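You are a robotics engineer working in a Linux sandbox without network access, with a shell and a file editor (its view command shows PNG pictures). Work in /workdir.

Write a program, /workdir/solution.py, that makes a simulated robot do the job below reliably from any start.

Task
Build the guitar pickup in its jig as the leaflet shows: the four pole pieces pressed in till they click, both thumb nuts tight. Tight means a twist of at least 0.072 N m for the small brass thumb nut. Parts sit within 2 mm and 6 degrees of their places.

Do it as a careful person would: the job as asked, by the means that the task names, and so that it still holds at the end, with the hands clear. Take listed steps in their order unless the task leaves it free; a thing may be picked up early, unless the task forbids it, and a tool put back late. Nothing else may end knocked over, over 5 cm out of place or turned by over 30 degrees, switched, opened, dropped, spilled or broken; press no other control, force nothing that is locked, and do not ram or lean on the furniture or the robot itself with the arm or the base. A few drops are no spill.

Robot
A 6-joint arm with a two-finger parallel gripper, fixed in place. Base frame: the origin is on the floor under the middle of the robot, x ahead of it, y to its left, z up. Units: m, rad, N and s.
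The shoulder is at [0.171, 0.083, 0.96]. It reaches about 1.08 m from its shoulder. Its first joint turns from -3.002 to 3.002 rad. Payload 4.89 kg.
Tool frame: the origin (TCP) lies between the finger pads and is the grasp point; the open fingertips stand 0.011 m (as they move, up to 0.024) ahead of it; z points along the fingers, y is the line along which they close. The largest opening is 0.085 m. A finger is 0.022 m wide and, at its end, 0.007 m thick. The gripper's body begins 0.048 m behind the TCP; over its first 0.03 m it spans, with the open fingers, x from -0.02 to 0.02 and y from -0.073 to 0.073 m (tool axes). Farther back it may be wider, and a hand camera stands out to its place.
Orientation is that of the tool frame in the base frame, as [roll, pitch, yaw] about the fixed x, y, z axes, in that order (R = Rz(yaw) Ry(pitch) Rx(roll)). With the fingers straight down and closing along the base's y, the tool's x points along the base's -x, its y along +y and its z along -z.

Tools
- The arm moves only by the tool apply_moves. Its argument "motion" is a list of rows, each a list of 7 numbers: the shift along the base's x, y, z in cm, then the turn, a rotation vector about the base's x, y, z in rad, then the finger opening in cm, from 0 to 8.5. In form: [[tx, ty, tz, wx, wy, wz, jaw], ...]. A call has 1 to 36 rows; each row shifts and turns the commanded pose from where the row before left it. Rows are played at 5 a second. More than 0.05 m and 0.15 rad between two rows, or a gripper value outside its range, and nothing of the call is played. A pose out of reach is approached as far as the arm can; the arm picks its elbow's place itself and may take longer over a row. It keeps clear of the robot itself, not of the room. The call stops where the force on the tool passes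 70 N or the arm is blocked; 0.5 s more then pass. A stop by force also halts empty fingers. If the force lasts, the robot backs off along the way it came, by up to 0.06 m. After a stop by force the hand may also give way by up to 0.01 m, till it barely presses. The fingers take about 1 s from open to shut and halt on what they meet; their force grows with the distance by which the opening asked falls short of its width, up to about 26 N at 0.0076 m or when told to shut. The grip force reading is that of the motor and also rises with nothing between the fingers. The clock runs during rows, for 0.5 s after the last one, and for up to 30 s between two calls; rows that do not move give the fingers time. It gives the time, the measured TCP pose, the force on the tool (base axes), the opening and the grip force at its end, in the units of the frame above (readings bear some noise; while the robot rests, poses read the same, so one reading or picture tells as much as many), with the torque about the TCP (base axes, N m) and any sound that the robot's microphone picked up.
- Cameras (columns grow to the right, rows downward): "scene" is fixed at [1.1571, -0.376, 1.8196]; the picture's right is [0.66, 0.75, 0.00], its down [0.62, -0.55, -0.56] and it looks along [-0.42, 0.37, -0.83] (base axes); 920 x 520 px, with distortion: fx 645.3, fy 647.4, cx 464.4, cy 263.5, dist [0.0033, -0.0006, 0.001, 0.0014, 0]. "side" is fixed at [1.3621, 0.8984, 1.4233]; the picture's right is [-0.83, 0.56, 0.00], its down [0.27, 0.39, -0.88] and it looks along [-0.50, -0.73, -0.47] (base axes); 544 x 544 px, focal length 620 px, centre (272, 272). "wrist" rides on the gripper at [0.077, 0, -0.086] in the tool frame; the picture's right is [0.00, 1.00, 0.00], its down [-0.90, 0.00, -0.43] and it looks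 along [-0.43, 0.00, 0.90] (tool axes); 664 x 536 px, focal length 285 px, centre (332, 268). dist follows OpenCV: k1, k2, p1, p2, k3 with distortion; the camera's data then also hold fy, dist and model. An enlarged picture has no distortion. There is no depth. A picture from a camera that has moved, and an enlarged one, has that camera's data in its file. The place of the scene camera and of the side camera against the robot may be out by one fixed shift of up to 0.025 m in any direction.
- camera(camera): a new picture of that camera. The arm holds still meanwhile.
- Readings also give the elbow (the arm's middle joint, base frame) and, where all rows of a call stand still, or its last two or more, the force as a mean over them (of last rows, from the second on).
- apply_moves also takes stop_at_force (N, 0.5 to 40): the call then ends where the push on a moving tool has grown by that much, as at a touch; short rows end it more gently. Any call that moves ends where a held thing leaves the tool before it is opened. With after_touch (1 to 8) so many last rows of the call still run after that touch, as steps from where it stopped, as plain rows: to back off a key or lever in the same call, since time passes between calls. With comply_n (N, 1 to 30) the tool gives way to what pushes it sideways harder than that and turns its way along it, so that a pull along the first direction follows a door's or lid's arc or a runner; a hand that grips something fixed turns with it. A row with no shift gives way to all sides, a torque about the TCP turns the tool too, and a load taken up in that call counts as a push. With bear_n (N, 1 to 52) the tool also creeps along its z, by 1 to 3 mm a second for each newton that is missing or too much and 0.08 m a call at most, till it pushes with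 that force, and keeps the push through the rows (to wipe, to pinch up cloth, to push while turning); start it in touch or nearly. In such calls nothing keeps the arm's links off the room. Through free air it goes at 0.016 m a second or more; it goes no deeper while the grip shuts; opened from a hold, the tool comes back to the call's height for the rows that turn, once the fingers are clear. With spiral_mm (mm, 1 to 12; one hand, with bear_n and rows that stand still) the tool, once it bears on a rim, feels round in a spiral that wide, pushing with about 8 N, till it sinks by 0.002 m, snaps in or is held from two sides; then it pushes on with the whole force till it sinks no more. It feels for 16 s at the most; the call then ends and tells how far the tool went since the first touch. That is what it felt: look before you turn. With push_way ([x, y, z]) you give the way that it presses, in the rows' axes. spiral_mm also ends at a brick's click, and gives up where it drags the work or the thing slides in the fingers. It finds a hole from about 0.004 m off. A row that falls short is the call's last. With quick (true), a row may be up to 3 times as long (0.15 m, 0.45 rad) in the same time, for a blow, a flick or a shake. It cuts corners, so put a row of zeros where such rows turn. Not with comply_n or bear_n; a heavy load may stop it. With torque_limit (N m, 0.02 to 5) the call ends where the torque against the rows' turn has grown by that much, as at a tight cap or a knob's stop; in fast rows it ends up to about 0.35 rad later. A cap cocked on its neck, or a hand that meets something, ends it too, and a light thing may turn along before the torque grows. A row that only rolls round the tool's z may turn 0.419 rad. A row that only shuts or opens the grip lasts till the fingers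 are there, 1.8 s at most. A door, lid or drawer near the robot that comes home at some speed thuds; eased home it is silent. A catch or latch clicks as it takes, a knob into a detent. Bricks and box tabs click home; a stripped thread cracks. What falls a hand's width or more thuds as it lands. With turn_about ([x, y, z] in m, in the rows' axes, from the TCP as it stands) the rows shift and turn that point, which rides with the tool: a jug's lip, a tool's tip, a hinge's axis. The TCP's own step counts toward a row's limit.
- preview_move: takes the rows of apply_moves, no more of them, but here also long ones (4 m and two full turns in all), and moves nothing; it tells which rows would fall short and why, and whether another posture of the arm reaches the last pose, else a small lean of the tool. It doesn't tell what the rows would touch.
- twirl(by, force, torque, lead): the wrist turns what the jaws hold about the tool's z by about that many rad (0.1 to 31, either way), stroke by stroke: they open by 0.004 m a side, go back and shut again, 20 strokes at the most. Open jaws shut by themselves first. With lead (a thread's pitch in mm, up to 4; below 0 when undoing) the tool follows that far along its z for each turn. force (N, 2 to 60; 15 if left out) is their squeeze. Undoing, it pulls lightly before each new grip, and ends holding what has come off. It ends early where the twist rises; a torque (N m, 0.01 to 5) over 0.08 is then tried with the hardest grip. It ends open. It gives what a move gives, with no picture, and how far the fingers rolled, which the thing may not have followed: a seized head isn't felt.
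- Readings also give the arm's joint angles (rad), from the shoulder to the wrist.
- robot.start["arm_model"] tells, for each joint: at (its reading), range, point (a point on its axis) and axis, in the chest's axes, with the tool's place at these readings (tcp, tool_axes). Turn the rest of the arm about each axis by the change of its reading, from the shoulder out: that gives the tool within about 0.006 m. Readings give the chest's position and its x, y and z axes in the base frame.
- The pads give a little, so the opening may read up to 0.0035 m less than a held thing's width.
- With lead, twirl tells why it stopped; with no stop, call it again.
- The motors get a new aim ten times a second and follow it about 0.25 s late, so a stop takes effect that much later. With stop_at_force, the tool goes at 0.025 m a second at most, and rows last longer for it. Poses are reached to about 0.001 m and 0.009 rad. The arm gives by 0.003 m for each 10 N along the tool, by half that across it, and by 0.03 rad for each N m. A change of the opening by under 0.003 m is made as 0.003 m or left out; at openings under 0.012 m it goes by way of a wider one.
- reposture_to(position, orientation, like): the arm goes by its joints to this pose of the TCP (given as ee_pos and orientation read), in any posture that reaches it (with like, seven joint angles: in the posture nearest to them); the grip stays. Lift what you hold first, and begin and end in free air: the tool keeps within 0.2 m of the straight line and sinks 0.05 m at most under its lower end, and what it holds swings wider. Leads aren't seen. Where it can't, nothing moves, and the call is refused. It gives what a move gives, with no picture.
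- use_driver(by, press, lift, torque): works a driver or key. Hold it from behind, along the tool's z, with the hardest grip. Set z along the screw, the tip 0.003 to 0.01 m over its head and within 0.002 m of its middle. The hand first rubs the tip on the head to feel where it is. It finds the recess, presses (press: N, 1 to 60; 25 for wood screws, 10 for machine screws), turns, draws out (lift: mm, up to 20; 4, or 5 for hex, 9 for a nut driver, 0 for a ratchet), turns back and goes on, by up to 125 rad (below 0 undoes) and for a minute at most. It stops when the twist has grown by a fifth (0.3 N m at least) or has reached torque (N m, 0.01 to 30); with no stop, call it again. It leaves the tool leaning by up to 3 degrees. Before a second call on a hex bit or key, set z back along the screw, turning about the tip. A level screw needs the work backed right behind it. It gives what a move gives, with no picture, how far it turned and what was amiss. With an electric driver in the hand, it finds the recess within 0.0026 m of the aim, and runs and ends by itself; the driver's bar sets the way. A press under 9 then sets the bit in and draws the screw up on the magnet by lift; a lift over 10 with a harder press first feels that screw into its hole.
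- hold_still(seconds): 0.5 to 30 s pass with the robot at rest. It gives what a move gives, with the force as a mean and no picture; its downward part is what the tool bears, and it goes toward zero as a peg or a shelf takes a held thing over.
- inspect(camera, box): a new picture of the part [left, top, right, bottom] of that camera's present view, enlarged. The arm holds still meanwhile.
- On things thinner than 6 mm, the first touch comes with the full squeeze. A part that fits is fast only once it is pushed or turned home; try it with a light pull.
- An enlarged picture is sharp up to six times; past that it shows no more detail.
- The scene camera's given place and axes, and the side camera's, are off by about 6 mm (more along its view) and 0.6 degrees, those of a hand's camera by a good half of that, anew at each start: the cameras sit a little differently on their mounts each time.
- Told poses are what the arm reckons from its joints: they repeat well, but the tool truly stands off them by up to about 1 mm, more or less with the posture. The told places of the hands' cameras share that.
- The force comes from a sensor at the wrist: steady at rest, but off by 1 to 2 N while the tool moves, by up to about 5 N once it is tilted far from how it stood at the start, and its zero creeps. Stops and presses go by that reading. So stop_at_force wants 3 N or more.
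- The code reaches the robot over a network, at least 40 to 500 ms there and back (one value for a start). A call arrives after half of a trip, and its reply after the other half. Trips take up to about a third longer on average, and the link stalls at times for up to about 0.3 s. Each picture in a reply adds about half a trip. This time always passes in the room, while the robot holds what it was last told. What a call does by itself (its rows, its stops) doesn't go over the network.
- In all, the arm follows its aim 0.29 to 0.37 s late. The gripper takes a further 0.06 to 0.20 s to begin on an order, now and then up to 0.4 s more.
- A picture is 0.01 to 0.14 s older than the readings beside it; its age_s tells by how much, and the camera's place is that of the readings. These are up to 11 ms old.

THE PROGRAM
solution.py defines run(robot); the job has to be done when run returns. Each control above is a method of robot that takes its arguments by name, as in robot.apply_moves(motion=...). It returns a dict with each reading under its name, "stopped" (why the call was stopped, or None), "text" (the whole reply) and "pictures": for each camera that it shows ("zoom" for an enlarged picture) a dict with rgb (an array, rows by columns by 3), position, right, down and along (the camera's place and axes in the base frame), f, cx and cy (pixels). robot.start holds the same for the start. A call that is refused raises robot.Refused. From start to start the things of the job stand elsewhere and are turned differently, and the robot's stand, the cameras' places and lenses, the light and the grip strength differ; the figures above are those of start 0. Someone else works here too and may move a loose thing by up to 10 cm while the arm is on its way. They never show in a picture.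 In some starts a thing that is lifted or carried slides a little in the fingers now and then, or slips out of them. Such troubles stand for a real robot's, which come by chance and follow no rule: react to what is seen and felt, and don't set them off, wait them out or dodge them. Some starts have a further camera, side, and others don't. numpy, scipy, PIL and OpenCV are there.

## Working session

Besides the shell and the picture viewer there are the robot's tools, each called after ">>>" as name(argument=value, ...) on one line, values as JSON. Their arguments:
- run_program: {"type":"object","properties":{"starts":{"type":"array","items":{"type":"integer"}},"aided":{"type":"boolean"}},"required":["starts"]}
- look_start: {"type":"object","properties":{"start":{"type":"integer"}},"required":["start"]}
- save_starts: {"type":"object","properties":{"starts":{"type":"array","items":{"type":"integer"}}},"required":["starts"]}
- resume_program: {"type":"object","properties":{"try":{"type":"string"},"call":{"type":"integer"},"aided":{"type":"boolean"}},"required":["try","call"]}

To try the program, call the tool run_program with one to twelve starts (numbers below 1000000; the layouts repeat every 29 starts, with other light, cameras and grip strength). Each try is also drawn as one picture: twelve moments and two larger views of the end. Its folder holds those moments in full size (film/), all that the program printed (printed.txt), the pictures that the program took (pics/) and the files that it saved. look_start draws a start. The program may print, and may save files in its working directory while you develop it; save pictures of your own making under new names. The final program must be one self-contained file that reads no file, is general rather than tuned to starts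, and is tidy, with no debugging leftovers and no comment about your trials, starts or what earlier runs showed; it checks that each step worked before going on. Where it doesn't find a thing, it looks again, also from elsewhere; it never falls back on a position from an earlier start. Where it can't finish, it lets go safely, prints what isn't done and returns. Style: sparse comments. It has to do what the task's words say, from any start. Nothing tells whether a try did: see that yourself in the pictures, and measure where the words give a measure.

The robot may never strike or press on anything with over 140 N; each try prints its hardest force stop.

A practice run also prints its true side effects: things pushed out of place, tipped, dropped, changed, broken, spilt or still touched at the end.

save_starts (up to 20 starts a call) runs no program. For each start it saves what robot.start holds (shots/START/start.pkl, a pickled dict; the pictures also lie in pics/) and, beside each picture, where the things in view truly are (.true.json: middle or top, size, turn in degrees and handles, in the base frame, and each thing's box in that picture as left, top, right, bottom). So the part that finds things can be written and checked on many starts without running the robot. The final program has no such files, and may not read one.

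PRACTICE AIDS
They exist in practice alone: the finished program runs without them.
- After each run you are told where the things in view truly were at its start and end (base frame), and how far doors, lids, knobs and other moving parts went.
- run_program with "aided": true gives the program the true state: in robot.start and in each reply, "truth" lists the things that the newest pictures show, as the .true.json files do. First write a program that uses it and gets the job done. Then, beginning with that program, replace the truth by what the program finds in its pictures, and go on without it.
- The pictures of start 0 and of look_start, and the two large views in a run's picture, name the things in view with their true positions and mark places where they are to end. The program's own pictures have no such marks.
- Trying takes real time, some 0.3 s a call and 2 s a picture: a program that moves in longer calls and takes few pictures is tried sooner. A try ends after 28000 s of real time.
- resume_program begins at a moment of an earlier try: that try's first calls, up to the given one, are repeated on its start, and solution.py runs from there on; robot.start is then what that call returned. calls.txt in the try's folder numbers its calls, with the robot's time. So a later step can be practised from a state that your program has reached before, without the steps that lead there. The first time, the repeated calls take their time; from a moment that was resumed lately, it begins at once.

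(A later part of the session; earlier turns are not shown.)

```bash
cd /workdir && ls && wc -l src/*.py v2/*.py
```

```text
__pycache__
build.py
cal0.py
cal1.py
cal2.py
cal3.py
dev.py
exp.py
hooks.py
lib.py
meas.py
meas2.py
meas3.py
pics
runs
shots
show.py
solution.py
src
start0
tab.py
tmp
tr.sh
v1
v2
x_small.py
x_topple.py
   187 src/a_geom.py
   177 src/b_model.py
   166 src/c_view.py
   128 src/d_arm.py
    52 src/e_calib.py
   193 src/f_find.py
   140 src/g_scene.py
    92 src/h_grasp.py
   169 src/i_look.py
   102 src/j_hand.py
   189 src/k_job.py
   184 v2/a_geom.py
   123 v2/b_model.py
   156 v2/c_view.py
   128 v2/d_arm.py
    52 v2/e_calib.py
   138 v2/f_find.py
    96 v2/g_scene.py
    92 v2/h_grasp.py
   169 v2/i_look.py
   102 v2/j_hand.py
   189 v2/k_job.py
  3024 total
```

```bash
cd /workdir && cat src/a_geom.py src/b_model.py src/c_view.py
```

```text
"""Builds a guitar pickup in its jig. Lengths are in mm, poses are 4x4 matrices in the base frame."""
import collections
import functools
import itertools
import math

import cv2
import numpy as np
from scipy import ndimage
from scipy.optimize import least_squares
from scipy.spatial import cKDTree
from scipy.spatial.transform import Rotation

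UP = np.array([0., 0., 1.])


# ---------------------------------------------------------------- geometry

def pose(at=(0, 0, 0), turn=(0, 0, 0)):
    T = np.eye(4)
    T[:3, :3] = Rotation.from_rotvec(turn).as_matrix()
    T[:3, 3] = at
    return T


def inv(T):
    out = np.eye(4)
    out[:3, :3] = T[:3, :3].T
    out[:3, 3] = -T[:3, :3].T @ T[:3, 3]
    return out


def carry(T, points):
    return np.asarray(points, float) @ T[:3, :3].T + T[:3, 3]


def shifted(T, by):
    return pose(by) @ T


def turned(T, turn, about=None):
    about = T[:3, 3] if about is None else np.asarray(about, float)
    return pose(about, turn) @ pose(-about) @ T


def rotvec(T):
    return Rotation.from_matrix(T[:3, :3]).as_rotvec()


def difference(A, B):
    """Shift and turn, in base axes, that lead from B to A."""
    return np.r_[A[:3, 3] - B[:3, 3], rotvec(A @ inv(B))]


def norm(v):
    return float(np.linalg.norm(v))


def unit(v):
    return v / (np.linalg.norm(v, axis=-1, keepdims=True) + 1e-12)


def yaw_of(T):
    return math.atan2(T[1, 0], T[0, 0])


def tilt_of(T):
    return math.acos(np.clip(T[2, 2], -1, 1))


def wrap(angle, period=2 * math.pi):
    return (angle + period / 2) % period - period / 2


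def turn_between(a, b):
    axis = np.cross(a, b)
    return unit(axis) * math.atan2(norm(axis), np.dot(a, b))


def rounded(length, width, radius=0., x=0., y=0.):
    corners = []
    for k, (sx, sy) in enumerate(((1, 1), (-1, 1), (-1, -1), (1, -1))):
        a = (k + np.linspace(0, 1, 7 if radius else 1)) * math.pi / 2
        corners.append(np.c_[x + sx * (length / 2 - radius) + radius * np.cos(a),
                             y + sy * (width / 2 - radius) + radius * np.sin(a)])
    return np.vstack(corners)


def circle(diameter, x=0.):
    return rounded(diameter, diameter, diameter / 2, x)


def trace(outline, step):
    """Evenly spread points of a closed outline, with their tangents."""
    ring = np.vstack([outline, outline[:1]])
    run = np.r_[0, np.cumsum(np.linalg.norm(np.diff(ring, axis=0), axis=1))]
    count = max(20, round(run[-1] / step))
    at = (np.arange(count) + .5) * run[-1] / count
    here, ahead, behind = (np.c_[np.interp((at + d) % run[-1], run, ring[:, 0]),
                                 np.interp((at + d) % run[-1], run, ring[:, 1])] for d in (0, .3, -.3))
    return here, unit(ahead - behind)


class Shape:
    """A solid of upright prisms (outline, foot, top), holes (outline, foot, top) and rods (x, diameter, foot, top)."""
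    CELL = .25

    def __init__(self, prisms, holes=(), rods=(), step=2.):
        self.rods = rods
        solids = list(prisms) + [(circle(d, x), z0, z1) for x, d, z0, z1 in rods]
        corners = np.vstack([o for o, _, _ in solids])
        self.lo = np.r_[corners.min(0), min(s[1] for s in solids)]
        self.hi = np.r_[corners.max(0), max(s[2] for s in solids)]
        self.middle = (self.lo + self.hi) / 2
        self.radius = norm(self.hi - self.lo) / 2
        size = np.ceil((self.hi - self.lo)[:2] / self.CELL).astype(int) + 9
        self.foot, self.top = np.full(size, np.inf), np.full(size, -np.inf)
        for outline, z0, z1 in solids:
            inner = self._cells(outline)
            self.foot[inner] = np.minimum(self.foot[inner], z0)
            self.top[inner] = np.maximum(self.top[inner], z1)
        for outline, z0, _ in holes:
            self.top[self._cells(outline)] = z0
        self.core = ndimage.minimum_filter(self.top, 3)
        edges = []
        for outline, z0, z1 in list(prisms) + [(o[::-1], z0, z1) for o, z0, z1 in holes]:
            p, t = trace(outline, step)
            flat = np.zeros(len(p))
            for z, face in ((z1, 1), (z0, -1)):
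                edges.append(np.c_[p, flat + z, t, flat, t[:, 1], -t[:, 0], flat, flat + face])
        edges = np.vstack(edges)
        free = ~self.inside(edges[:, :3] + .8 * edges[:, 6:9] - .3 * edges[:, 9:] * UP)
        self.edges = edges[free]
        self.cloud = self._surface(solids)
        self.body = self._interior()

    def _cells(self, outline):
        mask = np.zeros(self.top.shape, np.uint8)
        corners = ((outline - self.lo[:2]) / self.CELL + 4)[:, ::-1]
        return cv2.fillPoly(mask, [np.round(corners * 16).astype(np.int32)], 1, shift=4) > 0

    def index(self, p):
        cell = np.round((p[..., :2] - self.lo[:2]) / self.CELL + 4).astype(int)
        return np.clip(cell[..., 0], 0, len(self.top) - 1), np.clip(cell[..., 1], 0, self.top.shape[1] - 1)

    def _surface(self, solids):
        walls = [np.c_[p, np.full(len(p), z)] for outline, z0, z1 in solids for p in [trace(outline, 2.)[0]]
                 for z in np.linspace(z0, z1, 2 + int((z1 - z0) / 4))]
        grid = np.stack(np.meshgrid(*(np.arange(self.lo[k] + 1.5, self.hi[k], 3.) for k in (0, 1))), -1).reshape(-1, 2)
        foot, top = self.foot[self.index(grid)], self.top[self.index(grid)]
        return np.vstack(walls + [np.c_[grid, z][top > foot] for z in (foot, top)] + [self.edges[self.edges[:, 9] > 0, :3]])

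    def _interior(self, depth=1.2, count=800):
        points = np.random.default_rng(0).uniform(self.lo, self.hi, (40 * count, 3))
        around = depth * np.vstack([np.eye(3), -np.eye(3)])
        return points[self.inside(points[:, None] + around).all(1)][:count]

    def inside(self, p):
        cell = self.index(p)
        return (p[..., 2] < self.core[cell] - .2) & (p[..., 2] > self.foot[cell] + .05)

    def hides(self, points, eye):
        """Which of the points this solid hides from the eye; all in its own frame."""
        way = unit(eye - points)
        with np.errstate(divide='ignore', invalid='ignore'):
            a, b = (self.lo - points) / way, (self.hi - points) / way
        near = np.fmax(np.fmin(a, b).max(1), .5)
        far = np.fmax(a, b).min(1)
        hidden = far > near
        reach = near[hidden, None] + (far - near)[hidden, None] * np.linspace(.02, .98, 14)
        hidden[hidden] = self.inside(points[hidden, None] + reach[..., None] * way[hidden, None]).any(1)
        return hidden

    def contour(self, eye):
        """Points and tangents of the edges that show from the eye."""
        p, t, side, face = self.edges[:, :3], self.edges[:, 3:6], self.edges[:, 6:9], self.edges[:, 9]
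        way = unit(eye - p)
        shows = ((way * side).sum(1) > .05) | (way[:, 2] * face > 0)
        points, tangents = [p[shows]], [t[shows]]
        for x, diameter, z0, z1 in self.rods:
            axis = np.array([[x, 0, z] for z in np.arange(z0 + 1.5, z1 - 1, 1.5)])
            across = unit(np.cross(UP, eye - axis[0])) * diameter / 2
            points += [axis + across, axis - across]
            tangents.append(np.tile(UP, (2 * len(axis), 1)))
        points, tangents = np.vstack(points), np.vstack(tangents)
        shows = ~self.hides(points, eye)
        return points[shows], tangents[shows]


# ---------------------------------------------------------------- the hand

def tip_reach(gap):
    """How far the fingertips stand ahead of the TCP."""
    return math.sqrt(56. ** 2 - (gap / 2 - 6.8) ** 2) - 31.9


def hand_outline(gap):
    """Corner pairs of boxes, in the tool frame, that cover what the camera sees of the hand."""
    tip, inner = tip_reach(gap), gap / 2
    boxes = [((-11.7, inner - .3, tip - 38), (11.7, inner + 8, tip + 2)),
             ((-9, inner + 6, tip - 38), (9, inner + 16, tip - 9)),
             ((-18, inner + 1, tip - 52), (18, inner + 32, tip - 35)),
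             ((-20, min(inner, 20), -75), (20, max(inner + 33, 61), tip - 50))]
    boxes += [((lo[0], -hi[1], lo[2]), (hi[0], -lo[1], hi[2])) for lo, hi in boxes]
    return boxes + [((-32, -38, -90), (32, 38, -52))]


def hand_steps(shut, wide):
    """The hand's underside while the fingers go from one opening to the other: x from and to, |y| from and to, z."""
    tip, inner, outer = tip_reach(shut), shut / 2, wide / 2
    return np.array([(-11, 11, inner, outer + 6.8, tip), (-11, 11, inner, outer + 12.3, tip - 5.3),
                     (-11, 11, inner, outer + 17, tip - 15), (-20, 20, -9, outer + 33, tip - 35),
                     (-22, 22, -9, max(outer + 33, 60), -46), (-42, 42, -9, 45, -74), (0, 105, -9, 45, -60)])


def hand_corners(tool, shut, wide):
    return carry(tool, [(x, side * y, z) for x0, x1, _, y, z in hand_steps(shut, wide) for x in (x0, x1) for side in (1, -1)])


def headroom(tool, points, shut, wide, margin):
    """How far the hand can advance along its fingers before it comes to one of the points."""
    x, y, z = carry(inv(tool), points).T
    y, room = abs(y), 999.
    for x0, x1, y0, y1, bottom in hand_steps(shut, wide):
        under = (x > x0 - margin) & (x < x1 + margin) & (y > y0 - margin) & (y < y1 + margin)
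        room = min(room, z[under].min(initial=999.) - bottom)
    return room


MOUNT = pose((76.9, 0, -85.4), (0, -.4442, 0)) @ pose(turn=(0, 0, math.pi / 2))
DOWN = pose(turn=(0, math.pi, 0))


def hand_pose(at, yaw=0., lean=(0, 0, 0)):
    """Fingers down; at yaw 0 the camera is on the robot's side."""
    return pose(at, lean) @ pose(turn=(0, 0, yaw)) @ DOWN


def yaw_and_lean(T):
    lean = turn_between(UP, -T[:3, 2])
    return yaw_of(pose(turn=-lean) @ T @ inv(DOWN)), lean


def between(A, B, share):
    return hand_pose(*(a + (b - a) * share for a, b in zip((A[:3, 3], *yaw_and_lean(A)), (B[:3, 3], *yaw_and_lean(B)))))


# ---------------------------------------------------------------- the things

NAMES = {'base': 'base plate', 'pole': 'pole piece', 'coil': 'coil', 'fibre': 'fibre plate', 'cover': 'cover',
         'ring': 'mounting ring', 'nut': 'thumb nut', 'rack': 'rack of pole pieces'}
POLE_X, STUD_X, RACK_X = (-22.5, -7.5, 7.5, 22.5), (-50, 50), (-54, -18, 18, 54)


def bores(diameter, places, top):
    return [(circle(diameter, x), 0, top) for x in places]


def bracket(side):
    return side * np.array([(34.2, -23.9), (66.9, -23.9), (66.9, 23.9), (34.2, 23.9),
                            (34.2, 15.8), (58.8, 15.8), (58.8, -15.8), (34.2, -15.8)])


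SHAPES = {
    'base': Shape([(rounded(116, 30, 3), 0, 4.9)], bores(6.5, POLE_X, 4.9), [(x, 4, 4.9, 30) for x in STUD_X]),
    'pole': Shape([(circle(4.4), 0, 26)], rods=[(0, 6, .5, 25.5)]),
    'coil': Shape([(rounded(68.6, 21.7, 10.85), 0, 11)], [(rounded(53, 7.8, 3.9), 0, 11)]),
    'fibre': Shape([(rounded(69, 22, 5.2), 0, 3)], bores(7.15, POLE_X, 3)),
    'cover': Shape([(rounded(79, 29.6, 5), 0, 21.5), (rounded(114, 16, 3), 0, 12)],
                   bores(7.35, POLE_X, 21.5) + bores(4.9, STUD_X, 12)),
    'ring': Shape([(rounded(124, 46, 6), 0, 5)], [(rounded(80.6, 31.3, 2), 0, 5)] + bores(5, STUD_X, 5)),
    'nut': Shape([(circle(14.5), 4.7, 13.8), (circle(9), 0, 4.7)], bores(4.6, [0], 13.8),
                 [(0, 14.5, 4.7, 13.8), (0, 9, 0, 4.7)]),
    'stud': Shape([(circle(4), 7.9, 8)], rods=[(0, 4, 0, 7.9)]),
    'jig': Shape([(rounded(155.3, 55.7), 0, 7.8)] + [(bracket(side), 7.8, 12.4) for side in (1, -1)]),
    'rack': Shape([(rounded(140, 24), 0, 11.8)], [(circle(6.8, x), 4.5, 11.8) for x in RACK_X]),
    'rest': Shape([(rounded(58, 44), 0, 2.8)] + [(rounded(7.8, 44, 0, x), 2.8, 9.9) for x in (-24, 24)]),
}
SHAPES['jig'].body = SHAPES['jig'].body[SHAPES['jig'].body[:, 2] > 8]

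# Colour against the bench's wood, as logs of red to green, green to blue and brightness; then the spread of each.
COLOURS = {
    'base': ((-.08, -.25, -1.13), (.06, .1, .35)),
    'pole': ((-.05, -.17, -.5), (.07, .12, .45)),
    'coil': ((.53, .52, -.8), (.15, .2, .55)),
    'fibre': ((.85, -.08, -1.), (.15, .12, .45)),
    'cover': ((-.05, -.02, .2), (.06, .07, .18)),
    'ring': ((.31, .11, -.69), (.08, .11, .3)),
    'nut': ((.15, .58, -.15), (.12, .2, .6)),
    'jig': ((.14, -.1, -.9), (.08, .1, .35)),
    'rack': ((.09, .14, -.18), (.05, .07, .2)),
    'rest': ((.07, .12, -.1), (.05, .07, .2)),
}
PLATES, ROUND, FIXTURES = ('base', 'fibre', 'ring'), ('pole', 'nut'), ('jig', 'rack', 'rest')
REVERSIBLE = ('pole', 'coil', 'fibre', 'ring')
QUARTER = math.pi / 2

# The rolls about its own x at which a part comes to rest, and from how far past such a roll it falls back to it.
LIES = {'base': (0, 2.11), 'pole': (0, QUARTER), 'coil': (0, QUARTER), 'fibre': (0,), 'cover': (0, QUARTER, math.pi),
        'ring': (0,), 'nut': (0, QUARTER, math.pi)}
TIPS = {'base': 1.15, 'pole': 0, 'coil': .85, 'fibre': 1.1, 'cover': .7, 'ring': 1.1, 'nut': 0}


def lowest(shape, T):
    return carry(T, shape.cloud)[:, 2].min()


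@functools.cache
def resting(kind, roll):
    """A thing's pose where it lies at that roll on the plane z = 0, with its middle over the origin."""
    T = pose(turn=(roll, 0, 0))
    return shifted(T, -np.r_[carry(T, SHAPES[kind].middle)[:2], lowest(SHAPES[kind], T)])


def end_for_end(kind, T):
    return T @ turned(np.eye(4), (0, math.pi, 0), SHAPES[kind].middle)


def tidied(kind, T):
    """Of the poses that look alike, the most upright one, with its y pointing upward if it has toppled."""
    if kind in REVERSIBLE and T[2, 2] < 0:
        T = end_for_end(kind, T)
    return T @ pose(turn=(0, 0, math.atan2(-T[2, 0], T[2, 1]) if kind in ROUND else math.pi * (T[2, 1] < -.5)))


def nearest_lie(kind, T):
    return min(LIES.get(kind, (0,)), key=lambda roll: abs(roll - tilt_of(T)))


class Hold:
    """Two faces to grip; their frame lies midway between their upper brims, with y across them."""

    def __init__(self, brim, width, half_length, height, overlap=0., roll=0., turn=0., cost=0.):
        self.frame = pose(brim, (-roll, 0, 0)) @ pose(turn=(0, 0, turn))
        self.width, self.half_length, self.height, self.depth, self.cost = width, half_length, height, height + overlap, cost


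HOLDS = {
    'base': [Hold((0, 0, 4.9), 30, 55, 4.9, .5), Hold((0, 15, 2.45), 4.9, 35, 12, roll=QUARTER)]
    + [Hold((x, 0, 30), 4, 2, 13, turn=QUARTER, cost=4) for x in STUD_X],
    'pole': [Hold((0, 0, 26), 6, 2, 9), Hold((0, 0, 13), 6, 11, 3, .5, QUARTER, QUARTER),
             Hold((0, 1, 13), 26, 1, 3, 1.5, QUARTER, cost=1)],
    'coil': [Hold((0, 0, 11), 21.7, 23, 8), Hold((0, 0, 11), 68.6, 2, 8, turn=QUARTER, cost=.7),
             Hold((0, 10.85, 5.5), 11, 23, 10, roll=QUARTER)],
    'fibre': [Hold((0, 0, 3), 22, 29, 3, .7), Hold((0, 0, 3), 69, 6, 3, .7, turn=QUARTER, cost=.7),
              Hold((0, 11, 1.5), 3, 29, 8, roll=QUARTER)],
    'cover': [Hold((0, 0, 21.5), 29.6, 34, 12.5), Hold((0, 0, 21.5), 79, 9, 8, turn=QUARTER, cost=3),
              Hold((0, 14.8, 10.75), 21.5, 34, 12, roll=QUARTER), Hold((0, 0, 0), 29.6, 34, 12, roll=math.pi)],
    'ring': [Hold((0, 0, 5), 46, 56, 5, .7), Hold((0, 23, 2.5), 5, 56, 9, roll=QUARTER)]
    + [Hold((x, 0, 5), 21.7, 3, 5, .7, turn=QUARTER, cost=3) for x in (-51.15, 51.15)],
    'nut': [Hold((0, 0, 13.8), 14.7, 2, 6.8), Hold((0, 0, 9.2), 14.7, 4, 5, roll=QUARTER, turn=QUARTER),
            Hold((0, 2, 6.9), 13.8, 3, 6, roll=QUARTER, cost=1), Hold((0, 0, 4.7), 14.7, 2, 7, roll=math.pi)],
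}

# Where, in a toppled round part's frame, the pads' lower corner goes to turn it by a right angle; and the hand's lean.
CORNERS = {('pole', QUARTER): (0, -3, 20), ('nut', QUARTER): (0, -7.25, 13), ('nut', math.pi): (0, 2.5, 13.8)}
TIPPING_LEAN = 1.

# Height of a part's place over the base plate's underside; how far above that it first meets what guides it;
# and how far above that it may be let go.
Seat = collections.namedtuple('Seat', 'height rim slack')
SEATS = {'base': Seat(0, 4.5, 1.8), 'pole': Seat(1, 4, 2.6), 'coil': Seat(5, 22, 4), 'fibre': Seat(16, 11, 3),
         'cover': Seat(5, 25, 1.8), 'ring': Seat(17, 13, 3), 'nut': Seat(22, 8, 6.2)}
JIG_FLOOR, POLE_IN_RACK = 8.1, 4.5


# ---------------------------------------------------------------- pictures

class View:
    """A picture of the hand camera, with the tool's pose and opening at that time."""
    BLURS = (1., 2., 4.)

    def __init__(self, picture, tool, gap, mount):
        self.rgb, self.tool, self.gap = picture['rgb'], tool, gap
        self.f, self.centre = picture['f'], np.array([picture['cx'], picture['cy']]) - .5
        self.fields = {}
        self.remount(mount)

    def remount(self, mount):
        self.camera = self.tool @ mount
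        self.eye, self.to_camera = self.camera[:3, 3], inv(self.camera)
        self.free = np.ones(self.rgb.shape[:2], np.uint8)
        for lo, hi in hand_outline(self.gap):
            corners = carry(self.tool, list(itertools.product(*zip(lo, hi))))
            cv2.fillConvexPoly(self.free, cv2.convexHull(self.project(corners).astype(np.int32)), 0)

    def project(self, points):
        q = carry(self.to_camera, points)
        return self.f * q[..., :2] / np.maximum(q[..., 2:], 1.) + self.centre

    def rays(self, pixels):
        q = (np.asarray(pixels, float) - self.centre) / self.f
        return np.concatenate([q, np.ones_like(q[..., :1])], -1) @ self.camera[:3, :3].T

    def on_level(self, pixels, z):
        rays = self.rays(pixels)
        return self.eye + rays * (z - self.eye[2]) / rays[..., 2:]

    def sees(self, points):
        u, v = np.moveaxis(np.round(self.project(points)).astype(int), -1, 0)
        h, w = self.free.shape
        return (u > 2) & (v > 2) & (u < w - 3) & (v < h - 3) & (self.free[v.clip(0, h - 1), u.clip(0, w - 1)] > 0)

    def sample(self, image, pixels):
        grid = np.asarray(pixels, np.float32)
        return cv2.remap(image, grid if grid.ndim == 3 else grid[None], None, cv2.INTER_LINEAR,
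                         borderMode=cv2.BORDER_REPLICATE)

    def tones(self):
        """Each pixel's colour against that of the bench's wood."""
        r, g, b = np.moveaxis(np.log(cv2.GaussianBlur(self.rgb, (0, 0), 1).astype(np.float32) + 8), -1, 0)
        tones = np.dstack([r - g, g - b, g])
        some = tones[::4, ::4][self.free[::4, ::4] > 0]
        wood = np.array([.2, .34, np.percentile(some[:, 2], 75)])
        for spread in (2, 1.5, 1, 1):
            weight = np.exp(-np.square((some - wood) / (.06, .12, .3) / spread).sum(1) / 2) + 1e-9
            wood = weight @ some / weight.sum()
        return tones - wood.astype(np.float32)

    def beside_edges(self, solids):
        """A mask that blanks out the solids' edges."""
        mask = np.ones_like(self.free)
        for shape, T in solids:
            points, tangents = shape.contour(carry(inv(T), self.eye))
            ends = np.stack([self.project(carry(T, points + side * tangents)) for side in (-1.1, 1.1)], 1)
            width = max(2, round(1.8 * self.f / norm(T[:3, 3] - self.eye)))
            cv2.polylines(mask, list(np.round(ends.clip(-1e4, 1e4)).astype(np.int32)), False, 0, width)
        return mask

    def field(self, blur):
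        if blur not in self.fields:
            self.fields[blur] = edge_field(self.rgb, blur)
        return self.fields[blur]

    def edges_near(self, pixels, normals, span):
        """Offset along each normal of the likeliest edge within span pixels, and its strength."""
        blur = min(self.BLURS, key=lambda b: abs(math.log(b * 5 / span)))
        steps = np.linspace(-1, 1, 13)
        field = self.sample(self.field(blur), pixels[:, None] + (steps * span)[:, None] * normals[:, None])
        nx, ny = normals[:, :1], normals[:, 1:]
        power = np.sqrt(np.maximum(field[..., 0] * (nx * nx - ny * ny) + field[..., 1] * 2 * nx * ny, 0))
        before, here, after = power[:, :-2], power[:, 1:-1], power[:, 2:]
        clarity = here ** 2 / (here ** 2 + FAINT_EDGE ** 2) * ((here >= before) & (here > after))
        rows, best = np.arange(len(pixels)), (clarity * np.exp(-1.5 * steps[1:-1] ** 2)).argmax(1)
        before, here, after = before[rows, best], here[rows, best], after[rows, best]
        between = np.clip((after - before) / (2 * np.maximum(2 * here - before - after, 1e-9)), -.5, .5)
        return (best - 5 + between) * span / 6, clarity[rows, best]


FAINT_EDGE = .1


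def edge_field(rgb, blur):
    """Colour gradient as a vector of doubled angle; its length is the squared step height."""
    level = cv2.GaussianBlur(np.log(rgb.astype(np.float32) + 25), (0, 0), blur)
    gx, gy = (cv2.Sobel(level, -1, k, 1 - k, scale=math.hypot(blur, 1) * 2.5 / 8) for k in (1, 0))
    return np.dstack([(gx * gx - gy * gy).sum(2), (2 * gx * gy).sum(2)])


def likeness(tones, kind):
    usual, spread = np.array(COLOURS[kind], np.float32)
    return np.exp(-np.square((tones - usual) / spread).sum(-1) / 4)


def in_sight(points, view, others):
    shows = view.sees(points)
    for other, at in others:
        back = inv(at)
        shows[shows] = ~other.hides(carry(back, points[shows]), carry(back, view.eye))
    return shows


def visible_edges(shape, T, view, others=()):
    """The edges of a shape at T that the view can show, and the count of those that face it."""
    points, tangents = shape.contour(carry(inv(T), view.eye))
    shows = in_sight(carry(T, points), view, others)
    return points[shows], tangents[shows], len(points)


def measure_edges(T, view, points, tangents, span, slide=(0, 0)):
    """For each edge point: miss in mm, clarity, image normal, and how the miss changes with a shift of the point."""
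    world = carry(T, points)
    pixels = view.project(world)
    along = unit(view.project(world + .1 * tangents @ T[:3, :3].T) - pixels)
    normals = np.c_[-along[:, 1], along[:, 0]]
    q = carry(view.to_camera, world)
    scale = view.f / np.maximum(q[:, 2], 1.)
    offset, clarity = view.edges_near(pixels + np.outer(scale, slide), normals, max(span * scale.mean(), 2.5))
    slope = np.c_[normals, -(normals * q[:, :2]).sum(1) / q[:, 2]] @ view.camera[:3, :3].T
    return offset / scale, clarity, normals, slope


# How far a fit may stray, along and about the base's axes.
FREE, LEVEL = np.array([20, 20, 20, .7, .7, .7]), np.array([20, 20, .1, .001, .001, .7])
STEADY, UPRIGHT = np.array([3, 3, .1, .004, .004, .05]), np.array([3, 3, .1, .002, .002, .002])
COARSE, FINE = (4, 3, 2, 1.5, 1, 1), (2, 1.4, 1, .7, .5, .5)
Match = collections.namedtuple('Match', 'pose score scores')


def fit(shape, T, views, spans=FINE, leeway=FREE, others=(), axes=np.eye(3)):
    """Moves the shape from T onto the edges in the views. A view's score is the share of the edges that it bears out."""
    first, slides, scores = T, np.zeros((len(views), 2)), np.zeros(len(views))
    ranges = np.array([norm(T[:3, 3] - view.eye) for view in views])
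    stiffness = np.diag(1 / np.square(np.r_[leeway, np.repeat(.1 + ranges / 1500, 2)]))
    stiffness[:6, :6] = np.kron(np.eye(2), axes) @ stiffness[:6, :6] @ np.kron(np.eye(2), axes.T)
    for k, span in enumerate(spans):
        if k % 3 == 0:
            seen = [visible_edges(shape, T, view, others) for view in views]
        H, g = stiffness, -stiffness @ np.r_[difference(T, first), slides.ravel()]
        for n, (view, (points, tangents, count)) in enumerate(zip(views, seen)):
            scores[n] = 0
            if len(points) < 8:
                continue
            miss, clarity, normals, slope = measure_edges(T, view, points, tangents, span, slides[n])
            pixel = ranges[n] / view.f
            width = max(span * .3, pixel * .8)
            weight = clarity / (1 + (miss / width) ** 2) ** 2 / (2 * width) ** 2
            J = np.zeros((len(points), len(g)))
            J[:, :3], J[:, 3:6] = slope, np.cross(points @ T[:3, :3].T, slope)
            J[:, 6 + 2 * n:8 + 2 * n] = normals
            H, g = H + J.T @ (J * weight[:, None]), g + J.T @ (weight * miss)
            scores[n] = (clarity * np.exp(-(miss / max(.35, pixel)) ** 2)).sum() / max(len(points), count * .55)
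        step = np.linalg.solve(H, g)
        T, slides = turned(shifted(T, step[:3]), step[3:6]), slides + step[6:].reshape(-1, 2)
    return Match(T, np.sort(scores)[-2:].mean(), scores)


def best(matches):
    return max(matches, key=lambda match: match.score)
```

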